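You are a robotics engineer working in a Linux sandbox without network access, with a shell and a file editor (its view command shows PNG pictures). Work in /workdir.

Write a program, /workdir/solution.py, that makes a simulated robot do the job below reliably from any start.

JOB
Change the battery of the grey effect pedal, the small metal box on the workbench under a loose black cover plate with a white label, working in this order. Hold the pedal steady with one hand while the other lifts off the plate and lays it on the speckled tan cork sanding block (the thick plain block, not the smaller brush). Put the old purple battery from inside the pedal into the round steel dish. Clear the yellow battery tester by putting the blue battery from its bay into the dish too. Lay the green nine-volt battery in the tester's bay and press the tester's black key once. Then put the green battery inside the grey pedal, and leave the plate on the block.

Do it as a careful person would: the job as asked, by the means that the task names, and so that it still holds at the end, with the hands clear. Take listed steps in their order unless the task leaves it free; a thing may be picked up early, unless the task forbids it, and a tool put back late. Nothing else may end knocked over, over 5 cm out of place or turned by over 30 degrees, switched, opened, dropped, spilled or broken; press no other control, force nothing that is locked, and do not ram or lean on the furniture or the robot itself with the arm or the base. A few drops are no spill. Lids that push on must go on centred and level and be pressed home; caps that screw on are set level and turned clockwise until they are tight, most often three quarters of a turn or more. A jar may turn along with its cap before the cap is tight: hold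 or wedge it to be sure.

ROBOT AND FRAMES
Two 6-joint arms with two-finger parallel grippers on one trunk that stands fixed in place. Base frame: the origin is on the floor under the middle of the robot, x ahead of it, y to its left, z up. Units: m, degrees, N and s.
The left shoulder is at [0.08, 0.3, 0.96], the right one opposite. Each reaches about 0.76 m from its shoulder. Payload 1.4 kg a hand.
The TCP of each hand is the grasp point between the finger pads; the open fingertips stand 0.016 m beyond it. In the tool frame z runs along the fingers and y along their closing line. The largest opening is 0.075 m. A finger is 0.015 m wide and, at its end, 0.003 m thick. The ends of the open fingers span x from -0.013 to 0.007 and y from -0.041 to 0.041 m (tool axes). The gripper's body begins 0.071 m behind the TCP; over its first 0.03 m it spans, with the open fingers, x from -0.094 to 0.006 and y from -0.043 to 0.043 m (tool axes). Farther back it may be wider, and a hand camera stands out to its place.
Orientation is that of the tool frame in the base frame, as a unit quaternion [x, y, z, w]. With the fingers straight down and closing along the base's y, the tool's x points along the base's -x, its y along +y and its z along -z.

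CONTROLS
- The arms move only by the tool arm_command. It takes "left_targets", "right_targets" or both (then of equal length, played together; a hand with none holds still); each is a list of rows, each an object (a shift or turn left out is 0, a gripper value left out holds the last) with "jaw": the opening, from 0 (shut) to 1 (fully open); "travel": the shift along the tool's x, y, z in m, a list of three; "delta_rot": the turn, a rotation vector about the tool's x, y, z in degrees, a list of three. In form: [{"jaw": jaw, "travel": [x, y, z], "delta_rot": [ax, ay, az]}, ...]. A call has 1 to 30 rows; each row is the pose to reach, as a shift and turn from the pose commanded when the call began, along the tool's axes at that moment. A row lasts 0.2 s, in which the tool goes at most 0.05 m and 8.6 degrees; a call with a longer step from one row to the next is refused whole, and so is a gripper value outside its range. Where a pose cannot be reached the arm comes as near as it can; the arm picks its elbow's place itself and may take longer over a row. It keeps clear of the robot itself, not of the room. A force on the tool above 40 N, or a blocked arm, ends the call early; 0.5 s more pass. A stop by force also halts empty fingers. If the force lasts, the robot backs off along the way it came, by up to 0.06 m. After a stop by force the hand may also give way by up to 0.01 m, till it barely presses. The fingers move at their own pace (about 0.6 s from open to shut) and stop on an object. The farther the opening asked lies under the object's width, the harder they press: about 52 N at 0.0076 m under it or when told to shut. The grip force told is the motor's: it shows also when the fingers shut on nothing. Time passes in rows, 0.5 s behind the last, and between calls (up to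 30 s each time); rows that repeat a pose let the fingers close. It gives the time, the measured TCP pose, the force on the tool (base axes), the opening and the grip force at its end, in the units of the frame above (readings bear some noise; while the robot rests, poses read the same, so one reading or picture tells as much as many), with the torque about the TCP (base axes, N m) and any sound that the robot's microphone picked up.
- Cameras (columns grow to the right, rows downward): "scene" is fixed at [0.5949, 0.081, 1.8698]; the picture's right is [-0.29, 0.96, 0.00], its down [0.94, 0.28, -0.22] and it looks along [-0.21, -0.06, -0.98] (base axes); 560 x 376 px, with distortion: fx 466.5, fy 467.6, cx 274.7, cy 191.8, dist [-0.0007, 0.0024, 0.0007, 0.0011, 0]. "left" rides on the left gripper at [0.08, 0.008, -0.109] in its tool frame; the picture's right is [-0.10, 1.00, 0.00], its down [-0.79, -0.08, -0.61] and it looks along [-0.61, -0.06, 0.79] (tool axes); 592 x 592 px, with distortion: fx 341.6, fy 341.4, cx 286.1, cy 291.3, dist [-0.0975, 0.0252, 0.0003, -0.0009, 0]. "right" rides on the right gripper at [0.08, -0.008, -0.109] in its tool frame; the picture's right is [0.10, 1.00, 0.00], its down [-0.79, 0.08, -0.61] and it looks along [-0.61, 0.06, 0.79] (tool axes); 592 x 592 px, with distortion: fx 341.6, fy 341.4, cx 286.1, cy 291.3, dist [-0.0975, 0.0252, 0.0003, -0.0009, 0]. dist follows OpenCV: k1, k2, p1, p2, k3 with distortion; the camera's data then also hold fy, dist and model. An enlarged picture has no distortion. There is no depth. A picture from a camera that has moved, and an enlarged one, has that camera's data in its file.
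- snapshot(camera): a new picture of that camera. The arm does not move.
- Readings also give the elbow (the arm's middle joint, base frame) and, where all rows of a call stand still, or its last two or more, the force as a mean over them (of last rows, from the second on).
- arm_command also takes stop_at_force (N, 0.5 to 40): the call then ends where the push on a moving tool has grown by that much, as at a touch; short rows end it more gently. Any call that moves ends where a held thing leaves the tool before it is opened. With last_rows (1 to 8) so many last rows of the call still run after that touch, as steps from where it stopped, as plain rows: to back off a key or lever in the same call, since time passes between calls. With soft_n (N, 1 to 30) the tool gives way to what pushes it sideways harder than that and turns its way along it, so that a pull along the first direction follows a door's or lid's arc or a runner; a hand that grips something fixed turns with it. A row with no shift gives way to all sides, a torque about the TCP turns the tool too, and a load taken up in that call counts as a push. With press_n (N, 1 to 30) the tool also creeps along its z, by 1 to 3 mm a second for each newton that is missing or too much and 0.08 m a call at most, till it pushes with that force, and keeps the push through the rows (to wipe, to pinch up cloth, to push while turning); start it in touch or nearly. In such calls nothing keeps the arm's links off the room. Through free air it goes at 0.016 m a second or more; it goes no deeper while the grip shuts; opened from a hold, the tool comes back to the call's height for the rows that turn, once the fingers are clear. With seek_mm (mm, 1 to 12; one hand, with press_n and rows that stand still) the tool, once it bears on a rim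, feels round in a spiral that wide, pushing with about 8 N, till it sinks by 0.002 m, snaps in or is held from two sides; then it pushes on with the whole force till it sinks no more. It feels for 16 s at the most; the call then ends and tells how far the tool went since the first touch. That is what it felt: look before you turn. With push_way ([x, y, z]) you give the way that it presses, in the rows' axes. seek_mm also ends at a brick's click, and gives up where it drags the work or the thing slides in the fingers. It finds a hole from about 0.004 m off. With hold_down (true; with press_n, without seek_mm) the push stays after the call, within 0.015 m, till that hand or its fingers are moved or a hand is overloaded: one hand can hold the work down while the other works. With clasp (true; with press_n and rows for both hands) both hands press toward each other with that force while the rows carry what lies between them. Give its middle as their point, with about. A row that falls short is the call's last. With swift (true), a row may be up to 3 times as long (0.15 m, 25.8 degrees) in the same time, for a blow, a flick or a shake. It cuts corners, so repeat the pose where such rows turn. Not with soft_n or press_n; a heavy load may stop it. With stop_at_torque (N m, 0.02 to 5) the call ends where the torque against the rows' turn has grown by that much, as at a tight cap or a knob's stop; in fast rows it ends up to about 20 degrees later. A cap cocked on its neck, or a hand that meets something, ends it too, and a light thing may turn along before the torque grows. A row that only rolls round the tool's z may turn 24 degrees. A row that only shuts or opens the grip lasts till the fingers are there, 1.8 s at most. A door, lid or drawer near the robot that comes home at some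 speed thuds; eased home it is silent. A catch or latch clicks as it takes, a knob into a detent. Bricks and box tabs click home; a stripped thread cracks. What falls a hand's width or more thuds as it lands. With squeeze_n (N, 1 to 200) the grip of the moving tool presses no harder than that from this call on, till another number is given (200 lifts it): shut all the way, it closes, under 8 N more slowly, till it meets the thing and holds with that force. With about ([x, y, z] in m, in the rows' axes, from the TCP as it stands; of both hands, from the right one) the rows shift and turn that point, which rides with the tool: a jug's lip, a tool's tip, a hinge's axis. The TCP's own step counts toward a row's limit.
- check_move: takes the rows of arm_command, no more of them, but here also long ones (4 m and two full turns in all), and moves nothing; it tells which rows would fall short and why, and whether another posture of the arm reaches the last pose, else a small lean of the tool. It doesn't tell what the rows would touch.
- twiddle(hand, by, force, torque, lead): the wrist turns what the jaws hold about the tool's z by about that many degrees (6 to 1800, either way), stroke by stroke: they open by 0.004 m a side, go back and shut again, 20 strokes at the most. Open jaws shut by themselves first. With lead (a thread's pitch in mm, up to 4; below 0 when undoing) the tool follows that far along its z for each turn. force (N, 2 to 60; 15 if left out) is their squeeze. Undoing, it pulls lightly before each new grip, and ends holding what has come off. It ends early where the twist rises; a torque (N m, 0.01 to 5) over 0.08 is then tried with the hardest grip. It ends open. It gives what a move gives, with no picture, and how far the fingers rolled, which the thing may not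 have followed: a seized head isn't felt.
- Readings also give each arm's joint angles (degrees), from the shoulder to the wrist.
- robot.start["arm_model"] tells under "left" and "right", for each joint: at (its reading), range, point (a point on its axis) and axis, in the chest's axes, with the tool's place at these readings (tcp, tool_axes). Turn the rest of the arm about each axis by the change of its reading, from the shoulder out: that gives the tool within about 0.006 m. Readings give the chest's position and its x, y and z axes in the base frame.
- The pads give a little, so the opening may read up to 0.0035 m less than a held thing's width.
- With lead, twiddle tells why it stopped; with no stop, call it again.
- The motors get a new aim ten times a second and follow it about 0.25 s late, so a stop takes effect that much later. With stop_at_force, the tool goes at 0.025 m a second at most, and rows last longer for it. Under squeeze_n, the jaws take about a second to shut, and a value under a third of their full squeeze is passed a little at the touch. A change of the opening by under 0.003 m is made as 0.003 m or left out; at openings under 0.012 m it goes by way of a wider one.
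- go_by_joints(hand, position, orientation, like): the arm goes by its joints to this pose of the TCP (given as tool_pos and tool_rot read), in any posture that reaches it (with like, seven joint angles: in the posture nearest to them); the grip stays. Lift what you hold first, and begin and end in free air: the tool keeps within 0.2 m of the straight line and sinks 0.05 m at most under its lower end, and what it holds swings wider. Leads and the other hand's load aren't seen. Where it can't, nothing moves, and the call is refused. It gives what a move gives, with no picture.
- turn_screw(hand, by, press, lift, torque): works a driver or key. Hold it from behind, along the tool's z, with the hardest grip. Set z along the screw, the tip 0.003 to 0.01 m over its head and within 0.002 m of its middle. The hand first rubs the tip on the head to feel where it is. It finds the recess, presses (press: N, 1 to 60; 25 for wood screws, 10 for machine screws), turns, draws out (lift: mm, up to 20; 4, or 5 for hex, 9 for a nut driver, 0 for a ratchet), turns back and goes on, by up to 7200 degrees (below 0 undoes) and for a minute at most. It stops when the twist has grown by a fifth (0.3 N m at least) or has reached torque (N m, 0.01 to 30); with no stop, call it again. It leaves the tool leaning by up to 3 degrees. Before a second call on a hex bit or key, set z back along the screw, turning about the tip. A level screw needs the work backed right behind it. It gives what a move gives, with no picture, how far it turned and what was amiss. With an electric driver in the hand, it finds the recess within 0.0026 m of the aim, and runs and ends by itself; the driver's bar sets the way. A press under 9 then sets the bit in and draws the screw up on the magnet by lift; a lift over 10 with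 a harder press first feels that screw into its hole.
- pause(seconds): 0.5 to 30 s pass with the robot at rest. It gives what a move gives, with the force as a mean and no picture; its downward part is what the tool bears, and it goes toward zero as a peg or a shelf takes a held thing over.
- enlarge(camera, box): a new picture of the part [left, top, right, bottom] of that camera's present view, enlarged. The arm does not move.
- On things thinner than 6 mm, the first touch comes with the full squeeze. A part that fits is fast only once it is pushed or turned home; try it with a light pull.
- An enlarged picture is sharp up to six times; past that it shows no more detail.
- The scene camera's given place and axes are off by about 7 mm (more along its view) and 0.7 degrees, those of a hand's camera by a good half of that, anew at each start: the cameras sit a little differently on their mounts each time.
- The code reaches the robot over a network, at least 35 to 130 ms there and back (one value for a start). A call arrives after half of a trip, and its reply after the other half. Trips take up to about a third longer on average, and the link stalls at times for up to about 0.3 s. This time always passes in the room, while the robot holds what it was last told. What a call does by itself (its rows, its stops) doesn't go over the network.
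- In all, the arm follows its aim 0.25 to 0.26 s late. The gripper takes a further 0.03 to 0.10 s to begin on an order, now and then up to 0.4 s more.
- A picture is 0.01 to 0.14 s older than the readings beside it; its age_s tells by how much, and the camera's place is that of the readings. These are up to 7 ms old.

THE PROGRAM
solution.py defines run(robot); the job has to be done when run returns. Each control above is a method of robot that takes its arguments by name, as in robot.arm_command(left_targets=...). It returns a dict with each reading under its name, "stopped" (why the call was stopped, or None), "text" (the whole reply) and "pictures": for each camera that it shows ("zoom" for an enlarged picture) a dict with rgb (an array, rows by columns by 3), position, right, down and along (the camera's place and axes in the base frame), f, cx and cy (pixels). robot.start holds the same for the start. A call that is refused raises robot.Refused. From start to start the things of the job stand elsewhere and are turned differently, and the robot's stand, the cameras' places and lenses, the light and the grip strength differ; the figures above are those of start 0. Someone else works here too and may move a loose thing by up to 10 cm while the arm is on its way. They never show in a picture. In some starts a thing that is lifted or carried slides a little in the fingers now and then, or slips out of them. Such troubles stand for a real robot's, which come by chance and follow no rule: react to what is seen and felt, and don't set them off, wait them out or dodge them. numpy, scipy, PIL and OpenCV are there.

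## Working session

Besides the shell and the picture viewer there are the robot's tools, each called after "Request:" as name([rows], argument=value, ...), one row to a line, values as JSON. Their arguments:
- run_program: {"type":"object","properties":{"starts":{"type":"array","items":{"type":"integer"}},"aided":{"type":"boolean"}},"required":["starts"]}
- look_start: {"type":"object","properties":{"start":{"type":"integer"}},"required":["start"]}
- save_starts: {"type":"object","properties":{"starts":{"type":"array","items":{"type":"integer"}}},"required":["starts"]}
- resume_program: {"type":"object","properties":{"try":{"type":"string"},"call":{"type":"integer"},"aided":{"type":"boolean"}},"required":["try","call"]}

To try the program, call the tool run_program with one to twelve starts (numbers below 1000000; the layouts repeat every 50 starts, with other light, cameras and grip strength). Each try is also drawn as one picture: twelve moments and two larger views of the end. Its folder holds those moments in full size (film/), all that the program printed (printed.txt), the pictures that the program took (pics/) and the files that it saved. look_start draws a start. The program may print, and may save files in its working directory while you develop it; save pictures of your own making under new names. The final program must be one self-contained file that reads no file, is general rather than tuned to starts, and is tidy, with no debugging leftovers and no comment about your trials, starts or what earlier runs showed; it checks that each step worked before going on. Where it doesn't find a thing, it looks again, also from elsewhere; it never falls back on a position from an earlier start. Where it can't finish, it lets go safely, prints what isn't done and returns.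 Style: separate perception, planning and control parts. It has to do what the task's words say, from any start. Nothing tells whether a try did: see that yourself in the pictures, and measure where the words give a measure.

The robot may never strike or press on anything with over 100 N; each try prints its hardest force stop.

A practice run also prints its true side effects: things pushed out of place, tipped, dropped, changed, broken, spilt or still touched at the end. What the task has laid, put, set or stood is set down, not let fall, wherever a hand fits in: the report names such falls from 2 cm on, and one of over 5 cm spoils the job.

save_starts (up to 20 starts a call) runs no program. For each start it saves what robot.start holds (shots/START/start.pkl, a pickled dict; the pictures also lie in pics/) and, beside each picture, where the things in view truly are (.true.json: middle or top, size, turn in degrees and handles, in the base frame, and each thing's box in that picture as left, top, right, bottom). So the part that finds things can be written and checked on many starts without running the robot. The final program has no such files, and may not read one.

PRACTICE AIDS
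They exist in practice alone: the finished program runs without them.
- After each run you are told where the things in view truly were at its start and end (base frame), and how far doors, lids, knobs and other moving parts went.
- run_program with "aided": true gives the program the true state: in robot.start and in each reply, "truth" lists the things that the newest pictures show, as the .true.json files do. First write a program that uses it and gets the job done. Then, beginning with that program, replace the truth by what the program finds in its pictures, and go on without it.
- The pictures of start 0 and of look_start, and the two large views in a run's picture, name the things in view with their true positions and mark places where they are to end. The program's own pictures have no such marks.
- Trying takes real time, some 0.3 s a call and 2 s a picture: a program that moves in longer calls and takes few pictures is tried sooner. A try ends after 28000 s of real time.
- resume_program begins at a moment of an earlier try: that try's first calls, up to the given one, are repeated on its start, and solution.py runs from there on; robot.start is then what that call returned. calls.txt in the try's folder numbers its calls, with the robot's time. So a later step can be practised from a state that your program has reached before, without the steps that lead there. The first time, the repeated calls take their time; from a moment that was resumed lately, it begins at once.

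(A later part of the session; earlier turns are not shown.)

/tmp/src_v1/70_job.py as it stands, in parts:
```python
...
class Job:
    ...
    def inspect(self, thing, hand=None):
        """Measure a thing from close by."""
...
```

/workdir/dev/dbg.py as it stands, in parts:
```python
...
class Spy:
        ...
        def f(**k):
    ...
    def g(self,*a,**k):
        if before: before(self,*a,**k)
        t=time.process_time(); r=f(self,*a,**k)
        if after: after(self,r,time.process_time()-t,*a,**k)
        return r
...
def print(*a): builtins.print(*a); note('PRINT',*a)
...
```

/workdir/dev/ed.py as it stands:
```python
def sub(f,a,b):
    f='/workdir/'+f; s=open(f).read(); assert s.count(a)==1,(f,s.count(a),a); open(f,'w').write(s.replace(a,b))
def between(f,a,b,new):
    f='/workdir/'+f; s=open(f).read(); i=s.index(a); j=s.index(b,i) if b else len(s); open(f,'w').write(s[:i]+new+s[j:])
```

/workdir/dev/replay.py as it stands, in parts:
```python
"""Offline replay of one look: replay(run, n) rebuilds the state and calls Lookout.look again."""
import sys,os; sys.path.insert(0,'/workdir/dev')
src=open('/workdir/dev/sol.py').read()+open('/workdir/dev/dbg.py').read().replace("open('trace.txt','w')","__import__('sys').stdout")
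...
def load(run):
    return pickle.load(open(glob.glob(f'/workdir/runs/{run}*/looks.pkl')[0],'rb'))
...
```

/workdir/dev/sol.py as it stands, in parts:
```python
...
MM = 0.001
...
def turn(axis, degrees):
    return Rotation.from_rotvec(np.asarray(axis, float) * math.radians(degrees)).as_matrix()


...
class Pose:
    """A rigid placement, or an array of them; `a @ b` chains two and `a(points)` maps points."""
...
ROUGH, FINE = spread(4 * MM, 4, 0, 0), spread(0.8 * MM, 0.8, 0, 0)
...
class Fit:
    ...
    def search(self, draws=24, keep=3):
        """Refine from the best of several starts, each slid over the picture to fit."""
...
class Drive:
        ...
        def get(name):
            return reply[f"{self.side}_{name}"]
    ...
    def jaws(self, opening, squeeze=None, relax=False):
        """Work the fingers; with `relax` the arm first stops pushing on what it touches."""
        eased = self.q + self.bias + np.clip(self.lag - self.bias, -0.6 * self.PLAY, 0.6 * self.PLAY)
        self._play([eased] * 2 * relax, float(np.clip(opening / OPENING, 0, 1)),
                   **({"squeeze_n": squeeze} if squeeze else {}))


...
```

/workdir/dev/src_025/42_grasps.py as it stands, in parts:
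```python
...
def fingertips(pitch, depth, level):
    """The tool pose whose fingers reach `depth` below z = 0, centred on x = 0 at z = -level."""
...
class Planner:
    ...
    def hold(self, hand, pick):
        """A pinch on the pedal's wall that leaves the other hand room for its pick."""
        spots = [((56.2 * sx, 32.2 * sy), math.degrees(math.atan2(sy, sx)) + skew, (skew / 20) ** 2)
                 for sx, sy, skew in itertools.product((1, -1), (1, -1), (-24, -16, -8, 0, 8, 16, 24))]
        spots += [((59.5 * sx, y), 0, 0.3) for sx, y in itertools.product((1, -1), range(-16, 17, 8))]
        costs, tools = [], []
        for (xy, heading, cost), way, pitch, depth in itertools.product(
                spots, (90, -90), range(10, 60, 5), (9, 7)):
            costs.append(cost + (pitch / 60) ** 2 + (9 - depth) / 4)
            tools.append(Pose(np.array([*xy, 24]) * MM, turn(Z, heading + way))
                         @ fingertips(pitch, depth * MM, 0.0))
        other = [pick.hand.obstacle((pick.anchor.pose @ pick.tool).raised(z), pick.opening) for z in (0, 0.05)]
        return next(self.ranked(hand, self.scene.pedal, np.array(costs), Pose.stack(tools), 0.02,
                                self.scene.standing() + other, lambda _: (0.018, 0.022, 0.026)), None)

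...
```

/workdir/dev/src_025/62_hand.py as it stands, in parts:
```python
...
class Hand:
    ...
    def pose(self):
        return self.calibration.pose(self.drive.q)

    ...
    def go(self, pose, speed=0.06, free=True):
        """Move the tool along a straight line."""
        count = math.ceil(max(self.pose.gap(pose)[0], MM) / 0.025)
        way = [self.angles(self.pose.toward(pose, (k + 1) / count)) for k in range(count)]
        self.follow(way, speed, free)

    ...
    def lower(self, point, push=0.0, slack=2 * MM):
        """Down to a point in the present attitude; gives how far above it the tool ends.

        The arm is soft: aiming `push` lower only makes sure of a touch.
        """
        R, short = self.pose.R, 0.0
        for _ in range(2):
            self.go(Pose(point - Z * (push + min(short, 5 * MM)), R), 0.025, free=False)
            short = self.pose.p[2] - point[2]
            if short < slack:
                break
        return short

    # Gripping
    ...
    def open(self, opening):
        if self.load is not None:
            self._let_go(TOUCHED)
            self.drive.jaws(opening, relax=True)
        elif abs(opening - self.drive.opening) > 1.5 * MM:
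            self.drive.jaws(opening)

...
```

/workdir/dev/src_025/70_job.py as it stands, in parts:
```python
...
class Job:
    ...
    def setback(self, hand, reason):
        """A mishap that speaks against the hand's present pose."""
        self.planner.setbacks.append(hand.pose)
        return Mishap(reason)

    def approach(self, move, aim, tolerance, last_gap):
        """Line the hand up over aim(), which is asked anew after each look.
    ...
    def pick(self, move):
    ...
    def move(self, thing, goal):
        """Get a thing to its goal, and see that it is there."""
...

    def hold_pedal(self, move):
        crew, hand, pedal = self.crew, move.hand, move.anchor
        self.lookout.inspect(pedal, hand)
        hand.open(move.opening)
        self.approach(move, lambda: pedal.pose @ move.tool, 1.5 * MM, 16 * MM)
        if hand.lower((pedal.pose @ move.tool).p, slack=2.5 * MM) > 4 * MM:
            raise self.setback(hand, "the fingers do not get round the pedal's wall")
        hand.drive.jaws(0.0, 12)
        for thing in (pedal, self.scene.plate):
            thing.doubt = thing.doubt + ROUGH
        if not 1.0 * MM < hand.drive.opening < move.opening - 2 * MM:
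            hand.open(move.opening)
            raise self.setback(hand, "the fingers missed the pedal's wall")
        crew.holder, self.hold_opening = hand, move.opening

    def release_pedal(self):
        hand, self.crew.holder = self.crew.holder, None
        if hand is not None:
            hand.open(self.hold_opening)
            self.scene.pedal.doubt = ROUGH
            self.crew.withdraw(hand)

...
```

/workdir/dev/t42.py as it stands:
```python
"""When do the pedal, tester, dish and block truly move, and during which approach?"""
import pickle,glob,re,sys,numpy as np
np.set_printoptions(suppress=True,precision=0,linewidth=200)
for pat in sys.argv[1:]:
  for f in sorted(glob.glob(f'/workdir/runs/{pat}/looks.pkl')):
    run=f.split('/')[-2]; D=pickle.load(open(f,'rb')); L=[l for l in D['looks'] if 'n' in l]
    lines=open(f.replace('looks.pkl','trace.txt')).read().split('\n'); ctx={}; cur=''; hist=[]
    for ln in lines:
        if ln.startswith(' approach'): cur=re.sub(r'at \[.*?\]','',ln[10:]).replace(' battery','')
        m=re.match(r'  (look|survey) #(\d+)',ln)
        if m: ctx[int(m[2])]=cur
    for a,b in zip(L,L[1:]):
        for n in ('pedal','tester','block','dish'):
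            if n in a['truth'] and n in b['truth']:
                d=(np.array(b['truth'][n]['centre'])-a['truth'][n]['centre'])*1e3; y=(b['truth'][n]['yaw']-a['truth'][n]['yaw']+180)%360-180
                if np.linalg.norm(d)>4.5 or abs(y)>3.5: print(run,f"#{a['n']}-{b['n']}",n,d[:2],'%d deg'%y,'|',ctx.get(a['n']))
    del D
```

View /workdir/view/a.png

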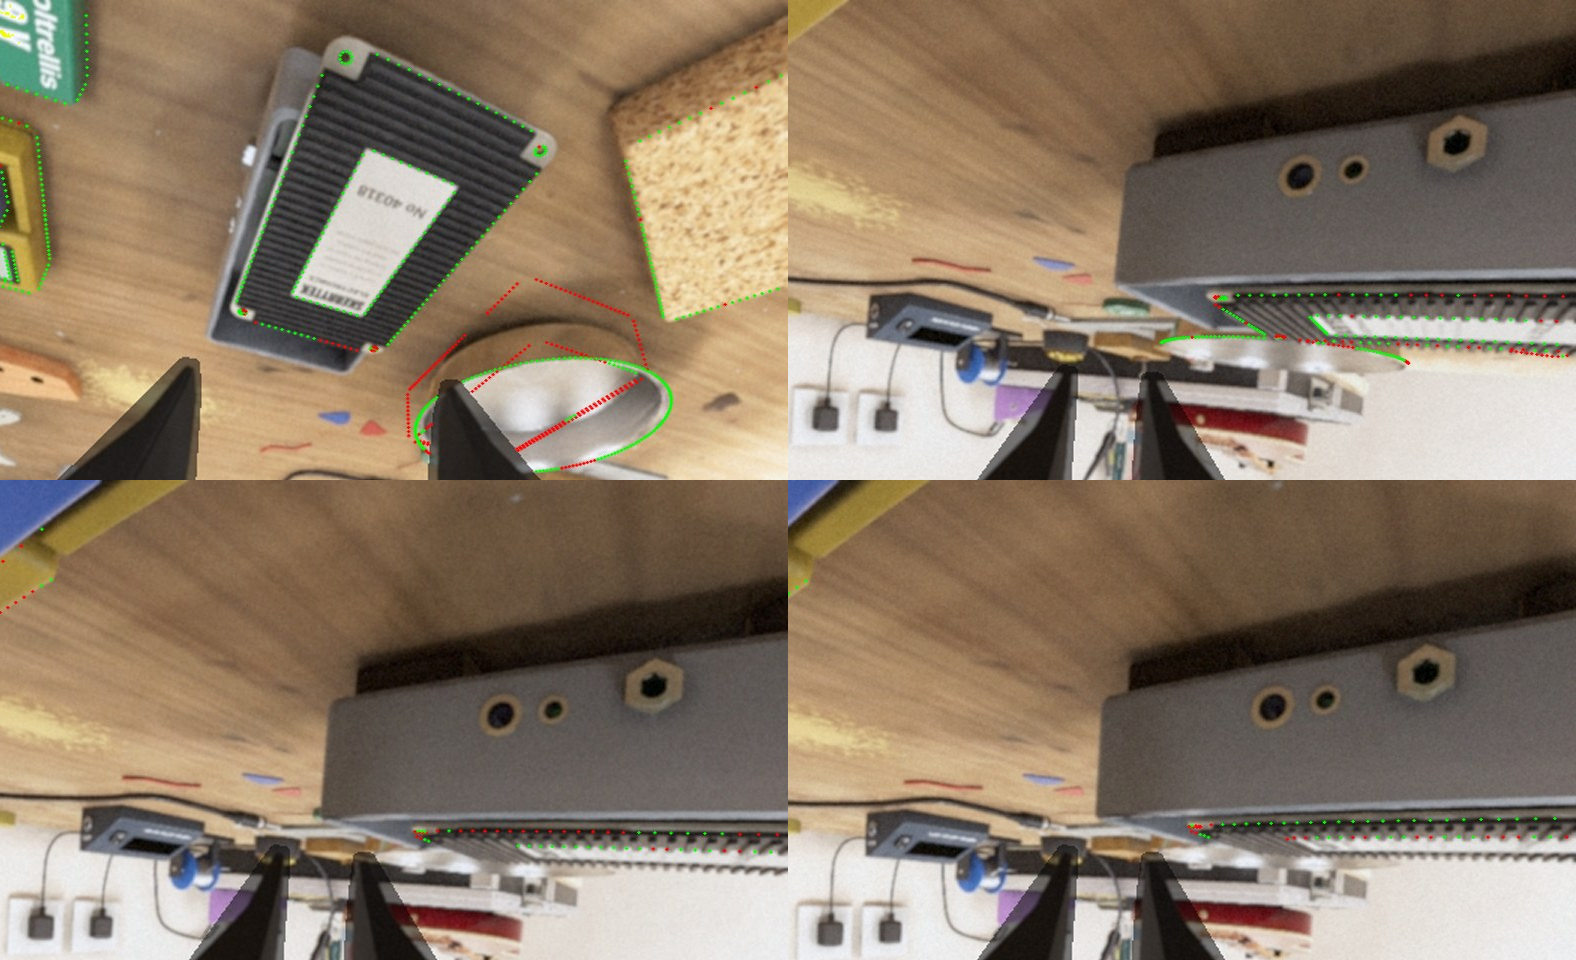

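```bash
cd /workdir; python3 - <<'E'
import sys; sys.path.insert(0,'/workdir/dev')
from ed import *
between('src/42_grasps.py','''        """A pinch on the pedal's wall that leaves''','''        other = [pick.hand.obstacle''','''        """A pinch on the pedal's end wall or corner that leaves the other hand room for its pick.

        A corner slips out of fingers that lie flat on it or askew.
        """
        spots = [((56.2 * sx, 32.2 * sy), math.degrees(math.atan2(sy, sx)) + skew, pitch, 9,
                  0.3 + (skew / 11) ** 4 + (max(0, pitch - 45) / 8) ** 2)
                 for sx, sy, skew, pitch in itertools.product((1, -1), (1, -1), range(-16, 17, 8),
                                                              range(10, 60, 5))]
        spots += [((59.5 * sx, y), 0, pitch, depth, 0.3 + (9 - depth) / 4)
                  for sx, y, pitch, depth in itertools.product((1, -1), range(-16, 17, 8),
                                                               range(10, 60, 5), (9, 7))]
        costs, tools = [], []
        for (xy, heading, pitch, depth, cost), way in itertools.product(spots, (90, -90)):
            costs.append(cost + (pitch / 60) ** 2)
            tools.append(Pose(np.array([*xy, 24]) * MM, turn(Z, heading + way))
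                         @ fingertips(pitch, depth * MM, 0.0))
''')
between('src/70_job.py','''    def hold_pedal(self, move):''','''    def release_pedal''','''    def hold_pedal(self, move):
        """Pinch the pedal. Shut all the way on a corner, the fingers could wring it round."""
        crew, hand, pedal = self.crew, move.hand, move.anchor
        corner = abs(move.tool.R[1, 1]) > 0.2
        least, push = (9 * MM, 2.5 * MM) if corner else (0.0, 0.0)
        self.lookout.inspect(pedal, hand)
        hand.open(move.opening)
        self.approach(move, lambda: pedal.pose @ move.tool, 1.5 * MM, 16 * MM)
        if hand.lower((pedal.pose @ move.tool).p, push, 2.5 * MM - push / 2) > 4 * MM - push / 2:
            raise self.setback(hand, "the fingers do not get round the pedal's wall")
        hand.drive.jaws(least, 12)
        for thing in (pedal, self.scene.plate):
            thing.doubt = thing.doubt + ROUGH
        if not least + 1.3 * MM < hand.drive.opening < move.opening - 2 * MM:
            hand.open(move.opening)
            raise self.setback(hand, "the fingers missed the pedal's wall")
        crew.holder, self.hold_opening = hand, move.opening

''')
sub('src/62_hand.py','''        R, short = self.pose.R, 0.0
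        for _ in range(2):
            self.go(Pose(point - Z * (push + min(short, 5 * MM)), R), 0.025, free=False)
            short = self.pose.p[2] - point[2]
            if short < slack:
                break
        return short
''','''        R, extra, short = self.pose.R, 0.0, np.inf
        for _ in range(3):
            self.go(Pose(point - Z * (push + extra), R), 0.025, free=False)
            last, short = short, self.pose.p[2] - point[2]
            if short < slack or last - short < 2 * MM:
                break
            extra = min(short, 5 * MM)
        return short
''')
E
dev/build.sh dev/dbg.py; sed -n 296,316p runs/025_start39/trace.txt | cut -c1-230; echo; sed -n 230,258p runs/025_start35/trace.txt | cut -c1-230
```

```text
 approach right tester cost 2.17 at [ 545.9 -212.3  922.9] yaw 90 pitch 25 roll -6 open 30
   #206 t=491 right rows=23  [ 549.  -226.1  982. ] w=25.1 g=57 F= [-6.4  0.2 -2.4]
  look #207 right 0.5s/m10 corr [-3.6  0.8 -0.5  0.   0.4 -0. ] ped 0.87/54 e[-5.5 16.8 -0. ]0 | tes 0.95/158 e[-5.7 16.8  0. ]0 | gre* 0.89/17 e[-6.3 20.4 -2.4]1
     grip [ 3.6  0.3 15.9]  yaw 90 pitch 25 roll -9 load tilt [-0.3  9.9]
   #208 t=493 right rows=4  [ 555.1 -226.9  953. ] w=25.1 g=57 F= [-8.8  0.7 -3.4]
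  look #209 right 0.6s/m9 corr [ 0.  -0.5  1.1 -0.2  0.   0. ] ped 0.89/66 e[-5.5 16.8 -0. ]0 | tes 0.93/171 e[-5.7 17.1  0. ]-0 | gre* 0.92/19 e[-5.6 18.7 -0.9]1
     grip [ 3.7  0.3 15.4]  yaw 90 pitch 25 roll -6 load tilt [-0.5  7.1]
  steer miss [ 1.   0.4 -3.8 -0.6] angle 0.7
   #210 t=496 right rows=8  [ 553.9 -225.7  926.2] w=25.1 g=58 F= [7.4 0.5 2.6]
  lowered; off by [-0.6  0.7 -2.9] () {'push': 0.004, 'slack': 0.003}
   #211 t=497 right rows=3 jaw=30.0 [ 553.3 -225.6  926.3] w=28.7 g=0 F= [-3.4 -0.4 -1.3]
   #212 t=499 right rows=3  [ 549.1 -225.7  939.7] w=28.7 g=0 F= [-7.2 -0.1 -3.7]
INSPECT green battery
   #213 t=503 right rows=19  [ 539.9 -221.2 1022.8] w=30.4 g=0 F= [6.8 0.1 3.1]
  look #214 right 4.5s/m18 corr [ 3.3 -1.1 -2.2  0.4 -0.2  0.1] ped 0.93/142 e[-5.4 16.7 -0. ]0 | tes 0.91/214 e[-2.7 17.3  0. ]0 | gre 0.94/39 e[-2.9 16.6  0.3]1
   #215 t=509 right rows=1 jaw=0.0 [ 540.  -221.1 1024.9] w=0.0 g=42 F= [2.9 0.2 1.6]
 approach right tester cost 0.28 at [ 519.7 -266.4  928.1] yaw 0 pitch 15 roll -0 open 0
   #216 t=510 right rows=4  [ 526.2 -280.6  968.3] w=0.0 g=42 F= [6.6 0.6 1.4]
  look #217 right 0.7s/m22 corr [ 0.1  1.7  0.6 -0.   0.1  0.3] ped 0.97/67 e[-5.3 16.8 -0. ]0 | tes 0.84/226 e[-2.9 16.8  0. ]0 | gre 0.97/39 e[-2.8 16.1  0.2]1
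   #218 t=512 right rows=4  [ 525.7 -281.4  947. ] w=0.0 g=42 F= [-1.4  0.5  0.6]
  look #219 right 0.7s/m22 corr [ 0.2 -0.   1.4 -0.   0.1  0.1] ped 0.96/42 e[-5.2 16.9 -0. ]0 | tes 0.86/196 e[-3.2 16.7  0. ]0 | gre 0.97/39 e[-2.8 16.1  0.2]1

 approach right tester cost 1.26 at [ 546.6 -184.5  923.6] yaw -90 pitch -14 roll 7 open 30
   #156 t=327 right rows=30  [ 470.7 -157.   983.5] w=25.2 g=60 F= [-8.8 -1.9 -4.3]
   #157 t=330 right rows=15  [ 549.6 -181.4  975.1] w=25.2 g=60 F= [-2.4 -0.1 -0.2]
  look #158 right 0.7s/m14 corr [-1.1 -4.3  0.6 -0.4  0.1  0. ] ped? 0.25/3 e[-3.2 -7.8  0. ]-1 | tes 0.89/144 e[-4.2 -6.8 -0. ]-0 | gre* 0.97/28 e[-2.7 -9.4 -3. ]-1
     grip [-3.1 -0.1 16.3]  yaw -90 pitch -13 roll 10 load tilt [ 1.  10.6]
   #159 t=333 right rows=4  [ 550.8 -178.3  942.9] w=25.2 g=60 F= [-4.9 -1.  -1.5]
  look #160 right 0.6s/m16 corr [-0.1 -0.8  0.3 -0.3 -0.3 -0. ] tes 0.91/162 e[-4.4 -6.2 -0. ]-0 | gre* 0.95/28 e[-3.6 -7.8 -2.2]0
     grip [-2.7 -0.  15.9]  yaw -90 pitch -13 roll 8 load tilt [1.3 7.9]
  steer miss [ 0.4 -4.4  1.5 -0.2] angle 1.0
   #161 t=334 right rows=2  [ 550.6 -175.1  942.2] w=25.2 g=60 F= [-6.3 -0.3 -2.6]
   #162 t=335 right rows=2  [ 551.9 -174.1  942.8] w=25.2 g=60 F= [-1.7 -0.2  0.1]
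   #163 t=336 right rows=2  [ 549.7 -174.1  937.3] w=25.2 g=60 F= [-5.1 -0.6 -1.2]
   #164 t=337 right rows=2  [ 552.3 -173.7  941.7] w=25.2 g=60 F= [-4.8 -0.2 -2. ]
   #165 t=338 right rows=2  [ 552.4 -173.6  941.7] w=25.2 g=60 F= [ 1.5 -0.1  0.3]
  look #166 right 0.6s/m15 corr [-0.1  0.1 -0.4 -0.2 -0.1 -0. ] tes 0.92/150 e[-4.3 -6.2 -0. ]-0 | gre* 0.95/28 e[-3.3 -7.8 -1.8]0
     grip [-2.6 -0.1 15.8]  yaw -90 pitch -14 roll 7 load tilt [0.5 7.3]
  steer miss [-1.   0.4  3.   0.1] angle 0.3
   #167 t=341 right rows=6  [ 551.  -174.6  920.2] w=25.2 g=60 F= [7.  0.5 1.2]
  lowered; off by [-0.5 -0.6 -4.5] () {'push': 0.004, 'slack': 0.003}
   #168 t=342 right rows=3 jaw=30.0 [ 551.  -174.9  920.4] w=28.9 g=0 F= [-0.2 -0.7 -0.4]
   #169 t=343 right rows=3  [ 550.6 -174.6  938.8] w=29.9 g=0 F= [-1.7 -0.2 -1.2]
INSPECT green battery
   #170 t=348 right rows=22  [ 534.4 -172.5 1016.4] w=29.9 g=0 F= [-2.  -1.5 -1.4]
  look #171 right 1.1s/m12 corr [ 4.6  2.1 -0.  -0.1 -0.4  0.4] ped 0.87/161 e[-1.1 -8.3  0. ]-1 | tes 0.90/220 e[ 0.2 -7.4 -0. ]-0 | pur 0.72/18 e[-1.3 -9.5  0.2]-2 | gre 0.87/39 e[ 0.5 -6.8  0.4]-1
   #172 t=350 right rows=1 jaw=0.0 [ 534.6 -172.5 1016.3] w=0.0 g=46 F= [4.1 0.5 1.5]
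 approach right tester cost 0.44 at [ 546.6 -243.9  928.3] yaw 0 pitch 20 roll 0 open 0
   #173 t=352 right rows=4  [ 547.4 -235.8  960.1] w=0.0 g=46 F= [7.5 0.7 2. ]
  look #174 right 0.7s/m25 corr [-0.4  1.1  0.5 -0.   0.2  0.1] ped 0.90/21 e[-0.8 -8.1  0. ]-0 | tes 0.89/216 e[-0.1 -7.4 -0. ]-0 | gre 0.90/39 e[ 0.7 -7.3  0.3]-1
   #175 t=354 right rows=3  [ 546.7 -235.9  940.6] w=0.0 g=46 F= [5.3 0.  1.9]
```

```bash
cd /workdir; python3 dev/t42.py '025_*' '021_*' '020_*' '019_*'; python3 - <<'E'
import pickle,numpy as np
for run,ns in (('025_start39',(207,209,214,217)),('025_start35',(158,166,171,174))):
    D=pickle.load(open(f'/workdir/runs/{run}/looks.pkl','rb'))
    for l in D['looks']:
        if l.get('n') in ns: t=l['truth']['tester']; g=l['truth']['green battery']; print(run,l['n'],t['centre'],t['yaw'],g['centre'],g['yaw'],np.round(dict(l['after'])['tester'][0],4))
E
```

```text
025_start35 #166-171 tester [-7.  1.] 2 deg | right tester cost 1.26  yaw -90 pitch -14 roll 7 open 30
025_start39 #26-30 pedal [21. 27.] -29 deg | right pedal cost 3.33  yaw 62 pitch 55 roll 0 open 26
025_start39 #209-214 tester [-24.  -2.] -14 deg | right tester cost 2.17  yaw 90 pitch 25 roll -6 open 30
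025_start4 #23-30 pedal [ 6. 11.] -6 deg | right pedal cost 2.82  yaw 53 pitch 55 roll 0 open 22
021_start32 #222-226 tester [6. 0.] 0 deg | right green cost 4.40  yaw -0 pitch 30 roll -0 open 68
021_start33 #148-153 tester [ 1. -6.] 2 deg | right tester cost 1.63  yaw 0 pitch 23 roll -1 open 52
021_start39 #23-27 pedal [3. 8.] -7 deg | right pedal cost 3.38  yaw 62 pitch 55 roll 0 open 26
025_start39 207 [0.572, -0.252, 0.893] -90.0 [0.551, -0.228, 0.96] -91.0 [ 0.5663 -0.2352  0.893 ]
025_start39 209 [0.572, -0.252, 0.893] -90.0 [0.555, -0.228, 0.932] -91.0 [ 0.5663 -0.2349  0.893 ]
025_start39 214 [0.548, -0.254, 0.893] -104.0 [0.543, -0.221, 0.902] -104.0 [ 0.5453 -0.2367  0.893 ]
025_start39 217 [0.548, -0.254, 0.893] -104.0 [0.543, -0.221, 0.902] -104.0 [ 0.5451 -0.2372  0.893 ]
025_start35 158 [0.571, -0.202, 0.893] -90.0 [0.551, -0.18, 0.96] -89.0 [ 0.5668 -0.2088  0.893 ]
025_start35 166 [0.571, -0.202, 0.893] -90.0 [0.553, -0.174, 0.926] -90.0 [ 0.5667 -0.2082  0.893 ]
025_start35 171 [0.564, -0.201, 0.893] -88.0 [0.548, -0.174, 0.902] -87.0 [ 0.5642 -0.2084  0.893 ]
025_start35 174 [0.564, -0.201, 0.893] -88.0 [0.548, -0.174, 0.902] -87.0 [ 0.5639 -0.2084  0.893 ]
```

```bash
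cd /workdir/runs; cat 019_*/trace.txt 02[015]_*/trace.txt | python3 -c "
import sys,re,collections
cur='';low='';d=collections.defaultdict(list)
for l in sys.stdin:
    if l.startswith(' approach'): cur=l.split()[2]+' '+l.split()[-1]
    if 'lowered' in l: low=re.search(r'\[(.*?)\]',l)[1].split()[2]
    m=re.search(r'rows=3 jaw=([\d.]+).* w=([\d.]+)',l)
    if m: d[cur].append('%.1f(%s)'%(float(m[2])-float(m[1]),low))
for k in sorted(d): print(k,' '.join(d[k][:40]))
"
```

```text
bench 30 0.0(-0.9) 0.0(-1.)
bench 52 -0.2(2.1) -0.2(-0.3) -0.2(0.) -0.3(1.1) -0.4(-1.7) -0.3(1.) -0.3(0.9) 0.0(-0.8) -0.3(1.4) -0.4(1.3) -0.3(0.1) -0.3(0.7) -0.3(0.9) -0.2(0.5) -0.2(-0.4)
block 75 0.0(-1.2) 0.0(-0.5) 0.0(-1.1) 0.1(-1.4) 0.0(-2.2) 0.0(-0.9) -0.1(-1.8) -0.1(-1.2) 0.1(-0.4) 0.0(-0.6) -0.1(-0.7) -0.1(-2.4) 0.0(-1.6) -0.1(-1.) 0.1(-0.9) 0.0(-0.3) 0.0(-1.4) 0.0(-0.3) 0.0(-1.2) 0.0(-2.4) -0.1(-1.3) 0.1(-1.2) -0.1(-1.6) 0.0(-2.5) 0.0(-0.9) -0.1(-0.5) 0.0(-0.9) 0.0(-0.3) 0.0(-1.1) 0.0(-2.7) 0.1(-0.9) 0.0(-2.1) -0.1(-0.7) 0.0(-0.9)
dish 21 -0.2(0.6)
dish 30 -0.3(0.3) -0.3(1.1) -0.2(-0.4) -0.2(0.7) -0.4(1.8) 0.3(0.1) -0.2(0.8) -0.2(-0.5) 0.0(-0.4) -0.3(0.2) 0.0(0.1) -0.1(-0.5) -0.1(-0.1) 0.0(0.8) 0.1(0.) -0.2(1.) 0.1(1.7) -0.2(1.9) 0.0(1.5) 0.2(2.4) -0.5(1.8) -0.1(0.4) 0.1(-1.) -0.3(0.9) 0.0(0.5) -0.2(0.) 0.0(0.6) 0.0(-0.5) 0.2(-1.2) -0.4(0.1) -0.4(-0.3) -0.4(-0.6) -0.1(-0.9) -0.4(2.1) -0.1(0.4) -0.3(0.7) -0.2(-0.) -0.1(-0.2) -0.3(0.4) -0.2(1.8)
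dish 52 -0.3(0.9) -0.2(0.4) -0.1(1.1) -0.4(1.4) -0.2(1.1) -0.3(1.1) -0.4(0.4) -0.3(1.) -0.1(0.7) -0.3(1.5) -0.1(0.5) -0.1(0.2) -0.1(0.8) 0.2(0.9)
pedal 30 -0.3(-0.7) -0.4(-0.8) -0.4(-2.1) -0.4(-0.2) -0.2(-0.1) -0.3(-0.5) -0.4(-1.) -0.5(-0.1) 0.1(-0.4) -0.2(-0.8) -0.3(-0.5) -0.5(0.1) -0.4(-0.8) -0.2(-0.7) -0.3(-0.3) -0.4(-0.6) -0.4(-0.9) -0.3(-1.5) -0.3(-0.9)
pedal 52 -0.2(-1.5) -0.2(-2.9) -0.2(0.3) -0.4(-6.2) -0.3(-6.1) -0.3(-6.2) -0.3(-7.2) -0.3(-3.1) -0.3(-6.4) -0.4(0.5) -0.3(-4.) -0.3(-4.5) -0.3(1.) -0.3(-6.2)
tester 30 -1.2(-4.5) -0.2(-1.8) 0.0(-0.4) 0.1(-0.4) 0.0(-2.3) -1.1(-2.9) -0.8(-2.6) 0.0(-1.9) -0.2(-1.8) -0.2(-2.3) -0.8(-3.3) 0.2(-2.8) 0.1(-1.7) -0.9(-2.5) -0.7(-4.4) -0.1(-1.) -0.7(-3.8) -0.8(-2.9) 0.0(-4.2) -0.1(0.5) -1.1(-4.5) -0.3(2.8) -1.3(-2.9)
tester 52 -0.2(-0.3) -0.2(-1.1) 0.0(-2.4) -0.4(-3.2) -0.1(-3.6) 0.0(-5.4) -0.1(-2.6) -0.1(-2.9) 0.0(-3.1) -0.2(-2.9)
```

```bash
cd /workdir; wc -l src/*.py; cat src/62_hand.py src/60_drive.py
```

```text
   105 src/10_geometry.py
   274 src/20_shapes.py
   338 src/30_vision.py
    75 src/32_search.py
   260 src/34_scene.py
   130 src/40_arm_model.py
   130 src/41_goals.py
   338 src/42_grasps.py
    95 src/60_drive.py
   205 src/62_hand.py
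   158 src/64_lookout.py
   271 src/70_job.py
  2379 total
# ======================================================================================
# Control: a hand with its camera
# ======================================================================================

class Hand:
    """Moves a gripper in true coordinates, and knows what it holds."""

    def __init__(self, robot, side):
        self.robot, self.side, self.sign = robot, side, 1 if side == "left" else -1
        self.drive = Drive(robot, side)
        self.calibration = Calibration(self.drive.model)
        self.mount = self.drive.tool.inverse() @ View(robot.start["pictures"][side]).pose
        self.gains = None
        self.load = self.grip = self.firm_grip = None

    @property
    def pose(self):
        return self.calibration.pose(self.drive.q)

    def balls(self):
        balls = hand_balls(round(self.drive.opening, 3), self.sign)
        if self.load is None:
            return balls
        load = self.load.shape.balls
        return np.vstack([balls, np.c_[self.grip.local(load[:, :3]), load[:, 3]]])

    def tip_balls(self):
        """The points of the fingers and of their load."""
        balls = self.balls()
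        return balls[balls[:, 3] == 0]

    def obstacle(self, pose=None, opening=None):
        """This hand as a thing to keep away from, as it is or as it will be."""
        q = self.drive.q if pose is None else self.calibration.solve(pose)[0]
        return Thing(f"{self.side} hand", hand_shape(opening or self.drive.opening, self.sign),
                     self.calibration.pose(q), self.drive.model.spine(q))

    # Seeing

    def calibrate_mount(self):
        """Fix the camera's place on the hand by where it sees the fingertips."""
        view = View(self.robot.enlarge(camera=self.side, box=[156, 150, 426, 420])["pictures"]["zoom"])
        view.pose = self.drive.tool.inverse() @ view.pose
        fingers = Thing("fingers", fingers_shape(self.drive.opening), Pose())
        fit = Fit(view, spread(4.5 * MM, 0.35), [(fingers, spread(0, 0))]).search()
        if fit.quality(fingers) < 0.65:
            return False
        self.mount = fit.camera
        return True

    def view(self):
        picture = self.robot.snapshot(camera=self.side)["pictures"][self.side]
        view = View(picture, 1.0 if self.gains is None else self.gains)
        view.pose = self.pose @ self.mount
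        balls = hand_balls(round(self.drive.opening, 3), self.sign)
        fingers, body = balls[:, 3] == 0, (balls[:, 3] > 0) & (balls[:, 0] < 0) & (balls[:, 2] > -0.1)
        for part in (fingers & (balls[:, 1] > 0), fingers & (balls[:, 1] < 0), body):
            view.cover(self.pose(balls[part, :3]), balls[part, 3] + 1.5 * MM)
        if self.gains is None:
            self.gains = view.balance()
        return view

    def check_grip(self, view, others):
        """Measure how the load sits in the fingers: it may slide and swing between them."""
        load = self.load.at(self.pose @ self.firm_grip.inverse())
        slopes = np.kron(np.eye(2), self.pose.R)
        slopes[:3, 3:] = np.cross(self.pose.R.T, load.pose.p - self.pose(TIP)).T
        fits = []
        for slide, swing in ((1.2 * MM, 2), (5 * MM, 12)):
            play = np.diag(np.r_[slide, 0.8 * MM, slide, np.radians([1.5, swing, 1.5])] ** 2)
            fits.append(Fit(view, spread(0, 0), [(load, slopes @ play @ slopes.T)], others).search(12, 2))
            if fits[0].quality(load) > 0.88 and fits[0].cost < 12:
                break
        firm, loose = (fit.quality(load) - 0.01 * fit.cost for fit in (fits[0], fits[-1]))
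        fit = fits[-1] if loose > firm + 0.12 else fits[0]
        if fit.quality(load) > 0.5:
            self.load.pose = fit.pose_of(load)
            self.grip = self.load.pose.inverse() @ self.pose
            if fit is not fits[0]:
                self.firm_grip = self.grip

    def hide_in(self, view):
        """Mark this arm as hiding part of another camera's picture."""
        joints, balls = self.drive.model.forward(self.drive.q)[1], self.balls()
        for k in range(1, 4):
            view.cover(joints[k:k + 2], np.full(2, 0.045))
        for part in (balls[:, 2] > -0.06, (balls[:, 2] <= -0.06) & (balls[:, 0] < 0), balls[:, 0] >= 0.02):
            view.cover(self.pose(balls[part, :3]), balls[part, 3] + 4 * MM)

    # Moving

    def angles(self, pose):
        q, margin = self.calibration.solve(pose)
        if margin < 0.5:
            raise Mishap(f"the {self.side} arm does not reach there")
        return q

    def follow(self, path, speed, free=True):
        """Go through joint waypoints. Near full stretch the arm is given time to come to rest."""
        ends = Pose.stack([self.pose, self.calibration.pose(path[-1])])
        dwell = 5 if self.calibration.spare(ends).min() < 8 else 0
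        stopped = self.drive.follow(path, speed, free, dwell)
        if self.load is not None:
            self.load.pose = self.pose @ self.grip.inverse()
            if stopped:
                self.drive.jaws(0.0)
            if not self.has_load():
                lost = self._let_go(TUMBLED)
                raise Slip(f"the {lost.name} slipped out of the {self.side} hand", lost)
        if stopped:
            raise Mishap(f"the {self.side} arm stopped ({stopped})")

    def go(self, pose, speed=0.06, free=True):
        """Move the tool along a straight line."""
        count = math.ceil(max(self.pose.gap(pose)[0], MM) / 0.025)
        way = [self.angles(self.pose.toward(pose, (k + 1) / count)) for k in range(count)]
        self.follow(way, speed, free)

    def rise(self, by, speed=0.06):
        """Straight up as far as the arm reaches, else up at the shoulder."""
        goal = self.pose.raised(by)
        if self.calibration.solve(goal)[1] > 2 and self.calibration.spare(goal) > 5:
            self.go(goal, speed)
        else:
            self.follow([self.drive.q - np.eye(6)[1] * by / 0.008], speed)

    def miss(self, goal):
        """How far the tool is from a goal: across the fingers, along them, in height, in heading."""
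        across = unit(goal.R[:, 1] * [1, 1, 0])
        error, along = goal.p - self.pose.p, np.cross(across, Z)
        return np.array([error @ across, error @ along, error[2],
                         math.degrees(math.asin(self.pose.R[:, 1] @ along))])

    def trim(self, goal, tolerance):
        """Small sideways corrections, made at the wrist, where friction matters least."""
        across, scale = unit(goal.R[:, 1] * [1, 1, 0]), np.array([1 / MM, 1 / MM, 0.3 / MM, 1])
        gain, last, height = 0.9, np.zeros(4), self.miss(goal)[2]
        for _ in range(4):
            miss = self.miss(goal) - [0, 0, height, 0]
            if (np.abs(miss) < 0.6 * np.array([tolerance, 1.5 * tolerance, np.inf, 1.2])).all():
                return
            if miss * scale @ last < -0.5 * last @ last:
                gain /= 2
            last, slopes = miss * scale, self.drive.model.slopes(self.drive.q)[1][:, 3:]
            slopes = scale[:, None] * np.array([across @ slopes[:3], np.cross(across, Z) @ slopes[:3],
                                                slopes[2], np.degrees(slopes[5])])
            step = np.linalg.solve(slopes.T @ slopes + 0.05 * np.eye(3), slopes.T @ last)
            self.follow([self.drive.q + np.r_[0, 0, 0, gain * np.clip(step, -2, 2)]], 0.03, free=False)

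    def steer(self, goal, tolerance):
        """Bring the tool closer to a goal; tells whether it was there already."""
        miss, angle = np.abs(self.miss(goal)), self.pose.gap(goal)[1]
        if (miss < [tolerance, 1.5 * tolerance + 0.5 * MM, 4 * MM, 1.2 + tolerance / MM / 2]).all() and angle < 4:
            return True
        if miss[:3].max() > 4 * MM or angle > 3:
            self.go(goal)
        self.trim(goal, tolerance)
        return False

    def lower(self, point, push=0.0, slack=2 * MM):
        """Down to a point in the present attitude; gives how far above it the tool ends.

        The arm is soft: aiming `push` lower only makes sure of a touch.
        """
        R, extra, short = self.pose.R, 0.0, np.inf
        for _ in range(3):
            self.go(Pose(point - Z * (push + extra), R), 0.025, free=False)
            last, short = short, self.pose.p[2] - point[2]
            if short < slack or last - short < 2 * MM:
                break
            extra = min(short, 5 * MM)
        return short

    # Gripping

    def _let_go(self, doubt):
        thing, self.load, self.grip, self.firm_grip = self.load, None, None, None
        thing.held, thing.doubt, thing.trust = False, doubt, 0.0
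        return thing

    def open(self, opening):
        if self.load is not None:
            self._let_go(TOUCHED)
            self.drive.jaws(opening, relax=True)
        elif abs(opening - self.drive.opening) > 1.5 * MM:
            self.drive.jaws(opening)

    def has_load(self):
        return -7 * MM < self.drive.opening - width_at(self.load, self.grip) < 4 * MM

    def take(self, thing, squeeze):
        """Shut the fingers on a thing."""
        opening = self.drive.opening
        self.drive.jaws(0.0, squeeze)
        self.load, self.grip = thing, seated(thing.pose.inverse() @ self.pose)
        if not self.has_load():
            self._let_go(TUMBLED)
            self.drive.jaws(opening)
            raise Mishap(f"the {self.side} hand missed the {thing.name}")
        # A battery held by its ends is shorter where the fingers are over its terminals.
        missing = max(0.0, width_at(thing, self.grip) - self.drive.opening - MM)
        self.grip = self.firm_grip = self.grip.shifted(-X * abs(self.grip.R[0, 1]) * missing / 2)
        thing.held = True


# ======================================================================================
# Control: driving the joints
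# ======================================================================================

class Mishap(Exception):
    """Something went otherwise than planned; the step can be tried again."""


class Slip(Mishap):
    """A load left the fingers."""


class Misplaced(Mishap):
    """A thing is not where the plan had it."""


class Stuck(Exception):
    """The job cannot go on."""


class Drive:
    """Moves one arm's joints to where they are wanted, allowing for their friction.

    A joint rests short of its command by `PLAY`, on the side it came from, plus a `bias`.
    """

    PLAY = np.array([0.15, 0.5, 0.4, 0.33, 0.2, 0.2])

    def __init__(self, robot, side):
        self.robot, self.side = robot, side
        chest = Pose(robot.start["chest position"], np.array(robot.start["chest axes"]).T)
        self.model = Kinematics(robot.start["arm_model"][side], chest)
        self.lag, self.bias, self.sounds = np.zeros(6), np.zeros(6), []
        self.tool = self.q = self.opening = None
        self.read(robot.start)

    def read(self, reply):
        def get(name):
            return reply[f"{self.side}_{name}"]
        self.tool = Pose(get("tool_pos"), Rotation.from_quat(get("tool_rot")).as_matrix())
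        q = np.array(get("joint angles"))[self.model.joints]
        tool, slopes = self.model.slopes(q)
        self.q = q + np.linalg.pinv(slopes[:3]) @ (self.tool.p - tool.p)
        self.opening = get("gripper_width")
        self.sounds.append(str(reply.get("heard", "")))

    def _commands(self, path, speed):
        """Joint commands, one for each row, that lead along the path."""
        lag, start, commands = self.lag, self.q, []
        for goal in path:
            way = goal - start
            poses = [self.model.forward(start + way * share)[0] for share in np.linspace(0, 1, 7)]
            shift, angle = 6 * np.max([a.gap(b) for a, b in zip(poses, poses[1:])], 0)
            count = max(1, math.ceil(shift / (0.2 * speed)), math.ceil(angle / 5.5))
            slack = self.bias + np.sign(way) * self.PLAY - lag
            lag = lag + np.clip(slack, -2 * np.abs(way), 2 * np.abs(way))
            if way.any():
                commands += [start + way * share + lag for share in np.r_[1:count + 1, count] / count]
            start = goal
        return commands

    def _play(self, commands, jaw=None, **options):
        """One call with a row for each joint command, and one more for the jaw if given."""
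        last = self.q + self.lag
        origin = self.model.forward(last)[0].inverse()
        steps = [origin @ self.model.forward(command)[0] for command in commands]
        rows = [{"travel": s.p.tolist(), "delta_rot": np.degrees(rotvec(s.R)).tolist()} for s in steps]
        if jaw is not None:
            rows.append({**(rows[-1] if rows else {}), "jaw": jaw})
        reply = self.robot.arm_command(**{f"{self.side}_targets": rows}, **options)
        self.read(reply)
        stopped = reply["stopped"] or next((key for key in reply if "out of reach" in key), None)
        self.lag = self.bias.copy() if stopped else [last, *commands][-1] - self.q
        return stopped

    def follow(self, path, speed, free, dwell):
        """Go through joint waypoints and dwell some rows; gives the reason for an early stop."""
        last_way = path[-1] - (self.q if len(path) == 1 else path[-2])
        commands = self._commands(path, speed)
        commands += commands[-1:] * dwell
        for first in range(0, len(commands), 30):
            stopped = self._play(commands[first:first + 30])
            if stopped:
                return stopped
        if free:
            self.bias += 0.6 * (np.abs(last_way) > 0.5) * np.clip(path[-1] - self.q, -1, 1)
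        return None

    def jaws(self, opening, squeeze=None, relax=False):
        """Work the fingers; with `relax` the arm first stops pushing on what it touches."""
        eased = self.q + self.bias + np.clip(self.lag - self.bias, -0.6 * self.PLAY, 0.6 * self.PLAY)
        self._play([eased] * 2 * relax, float(np.clip(opening / OPENING, 0, 1)),
                   **({"squeeze_n": squeeze} if squeeze else {}))
```

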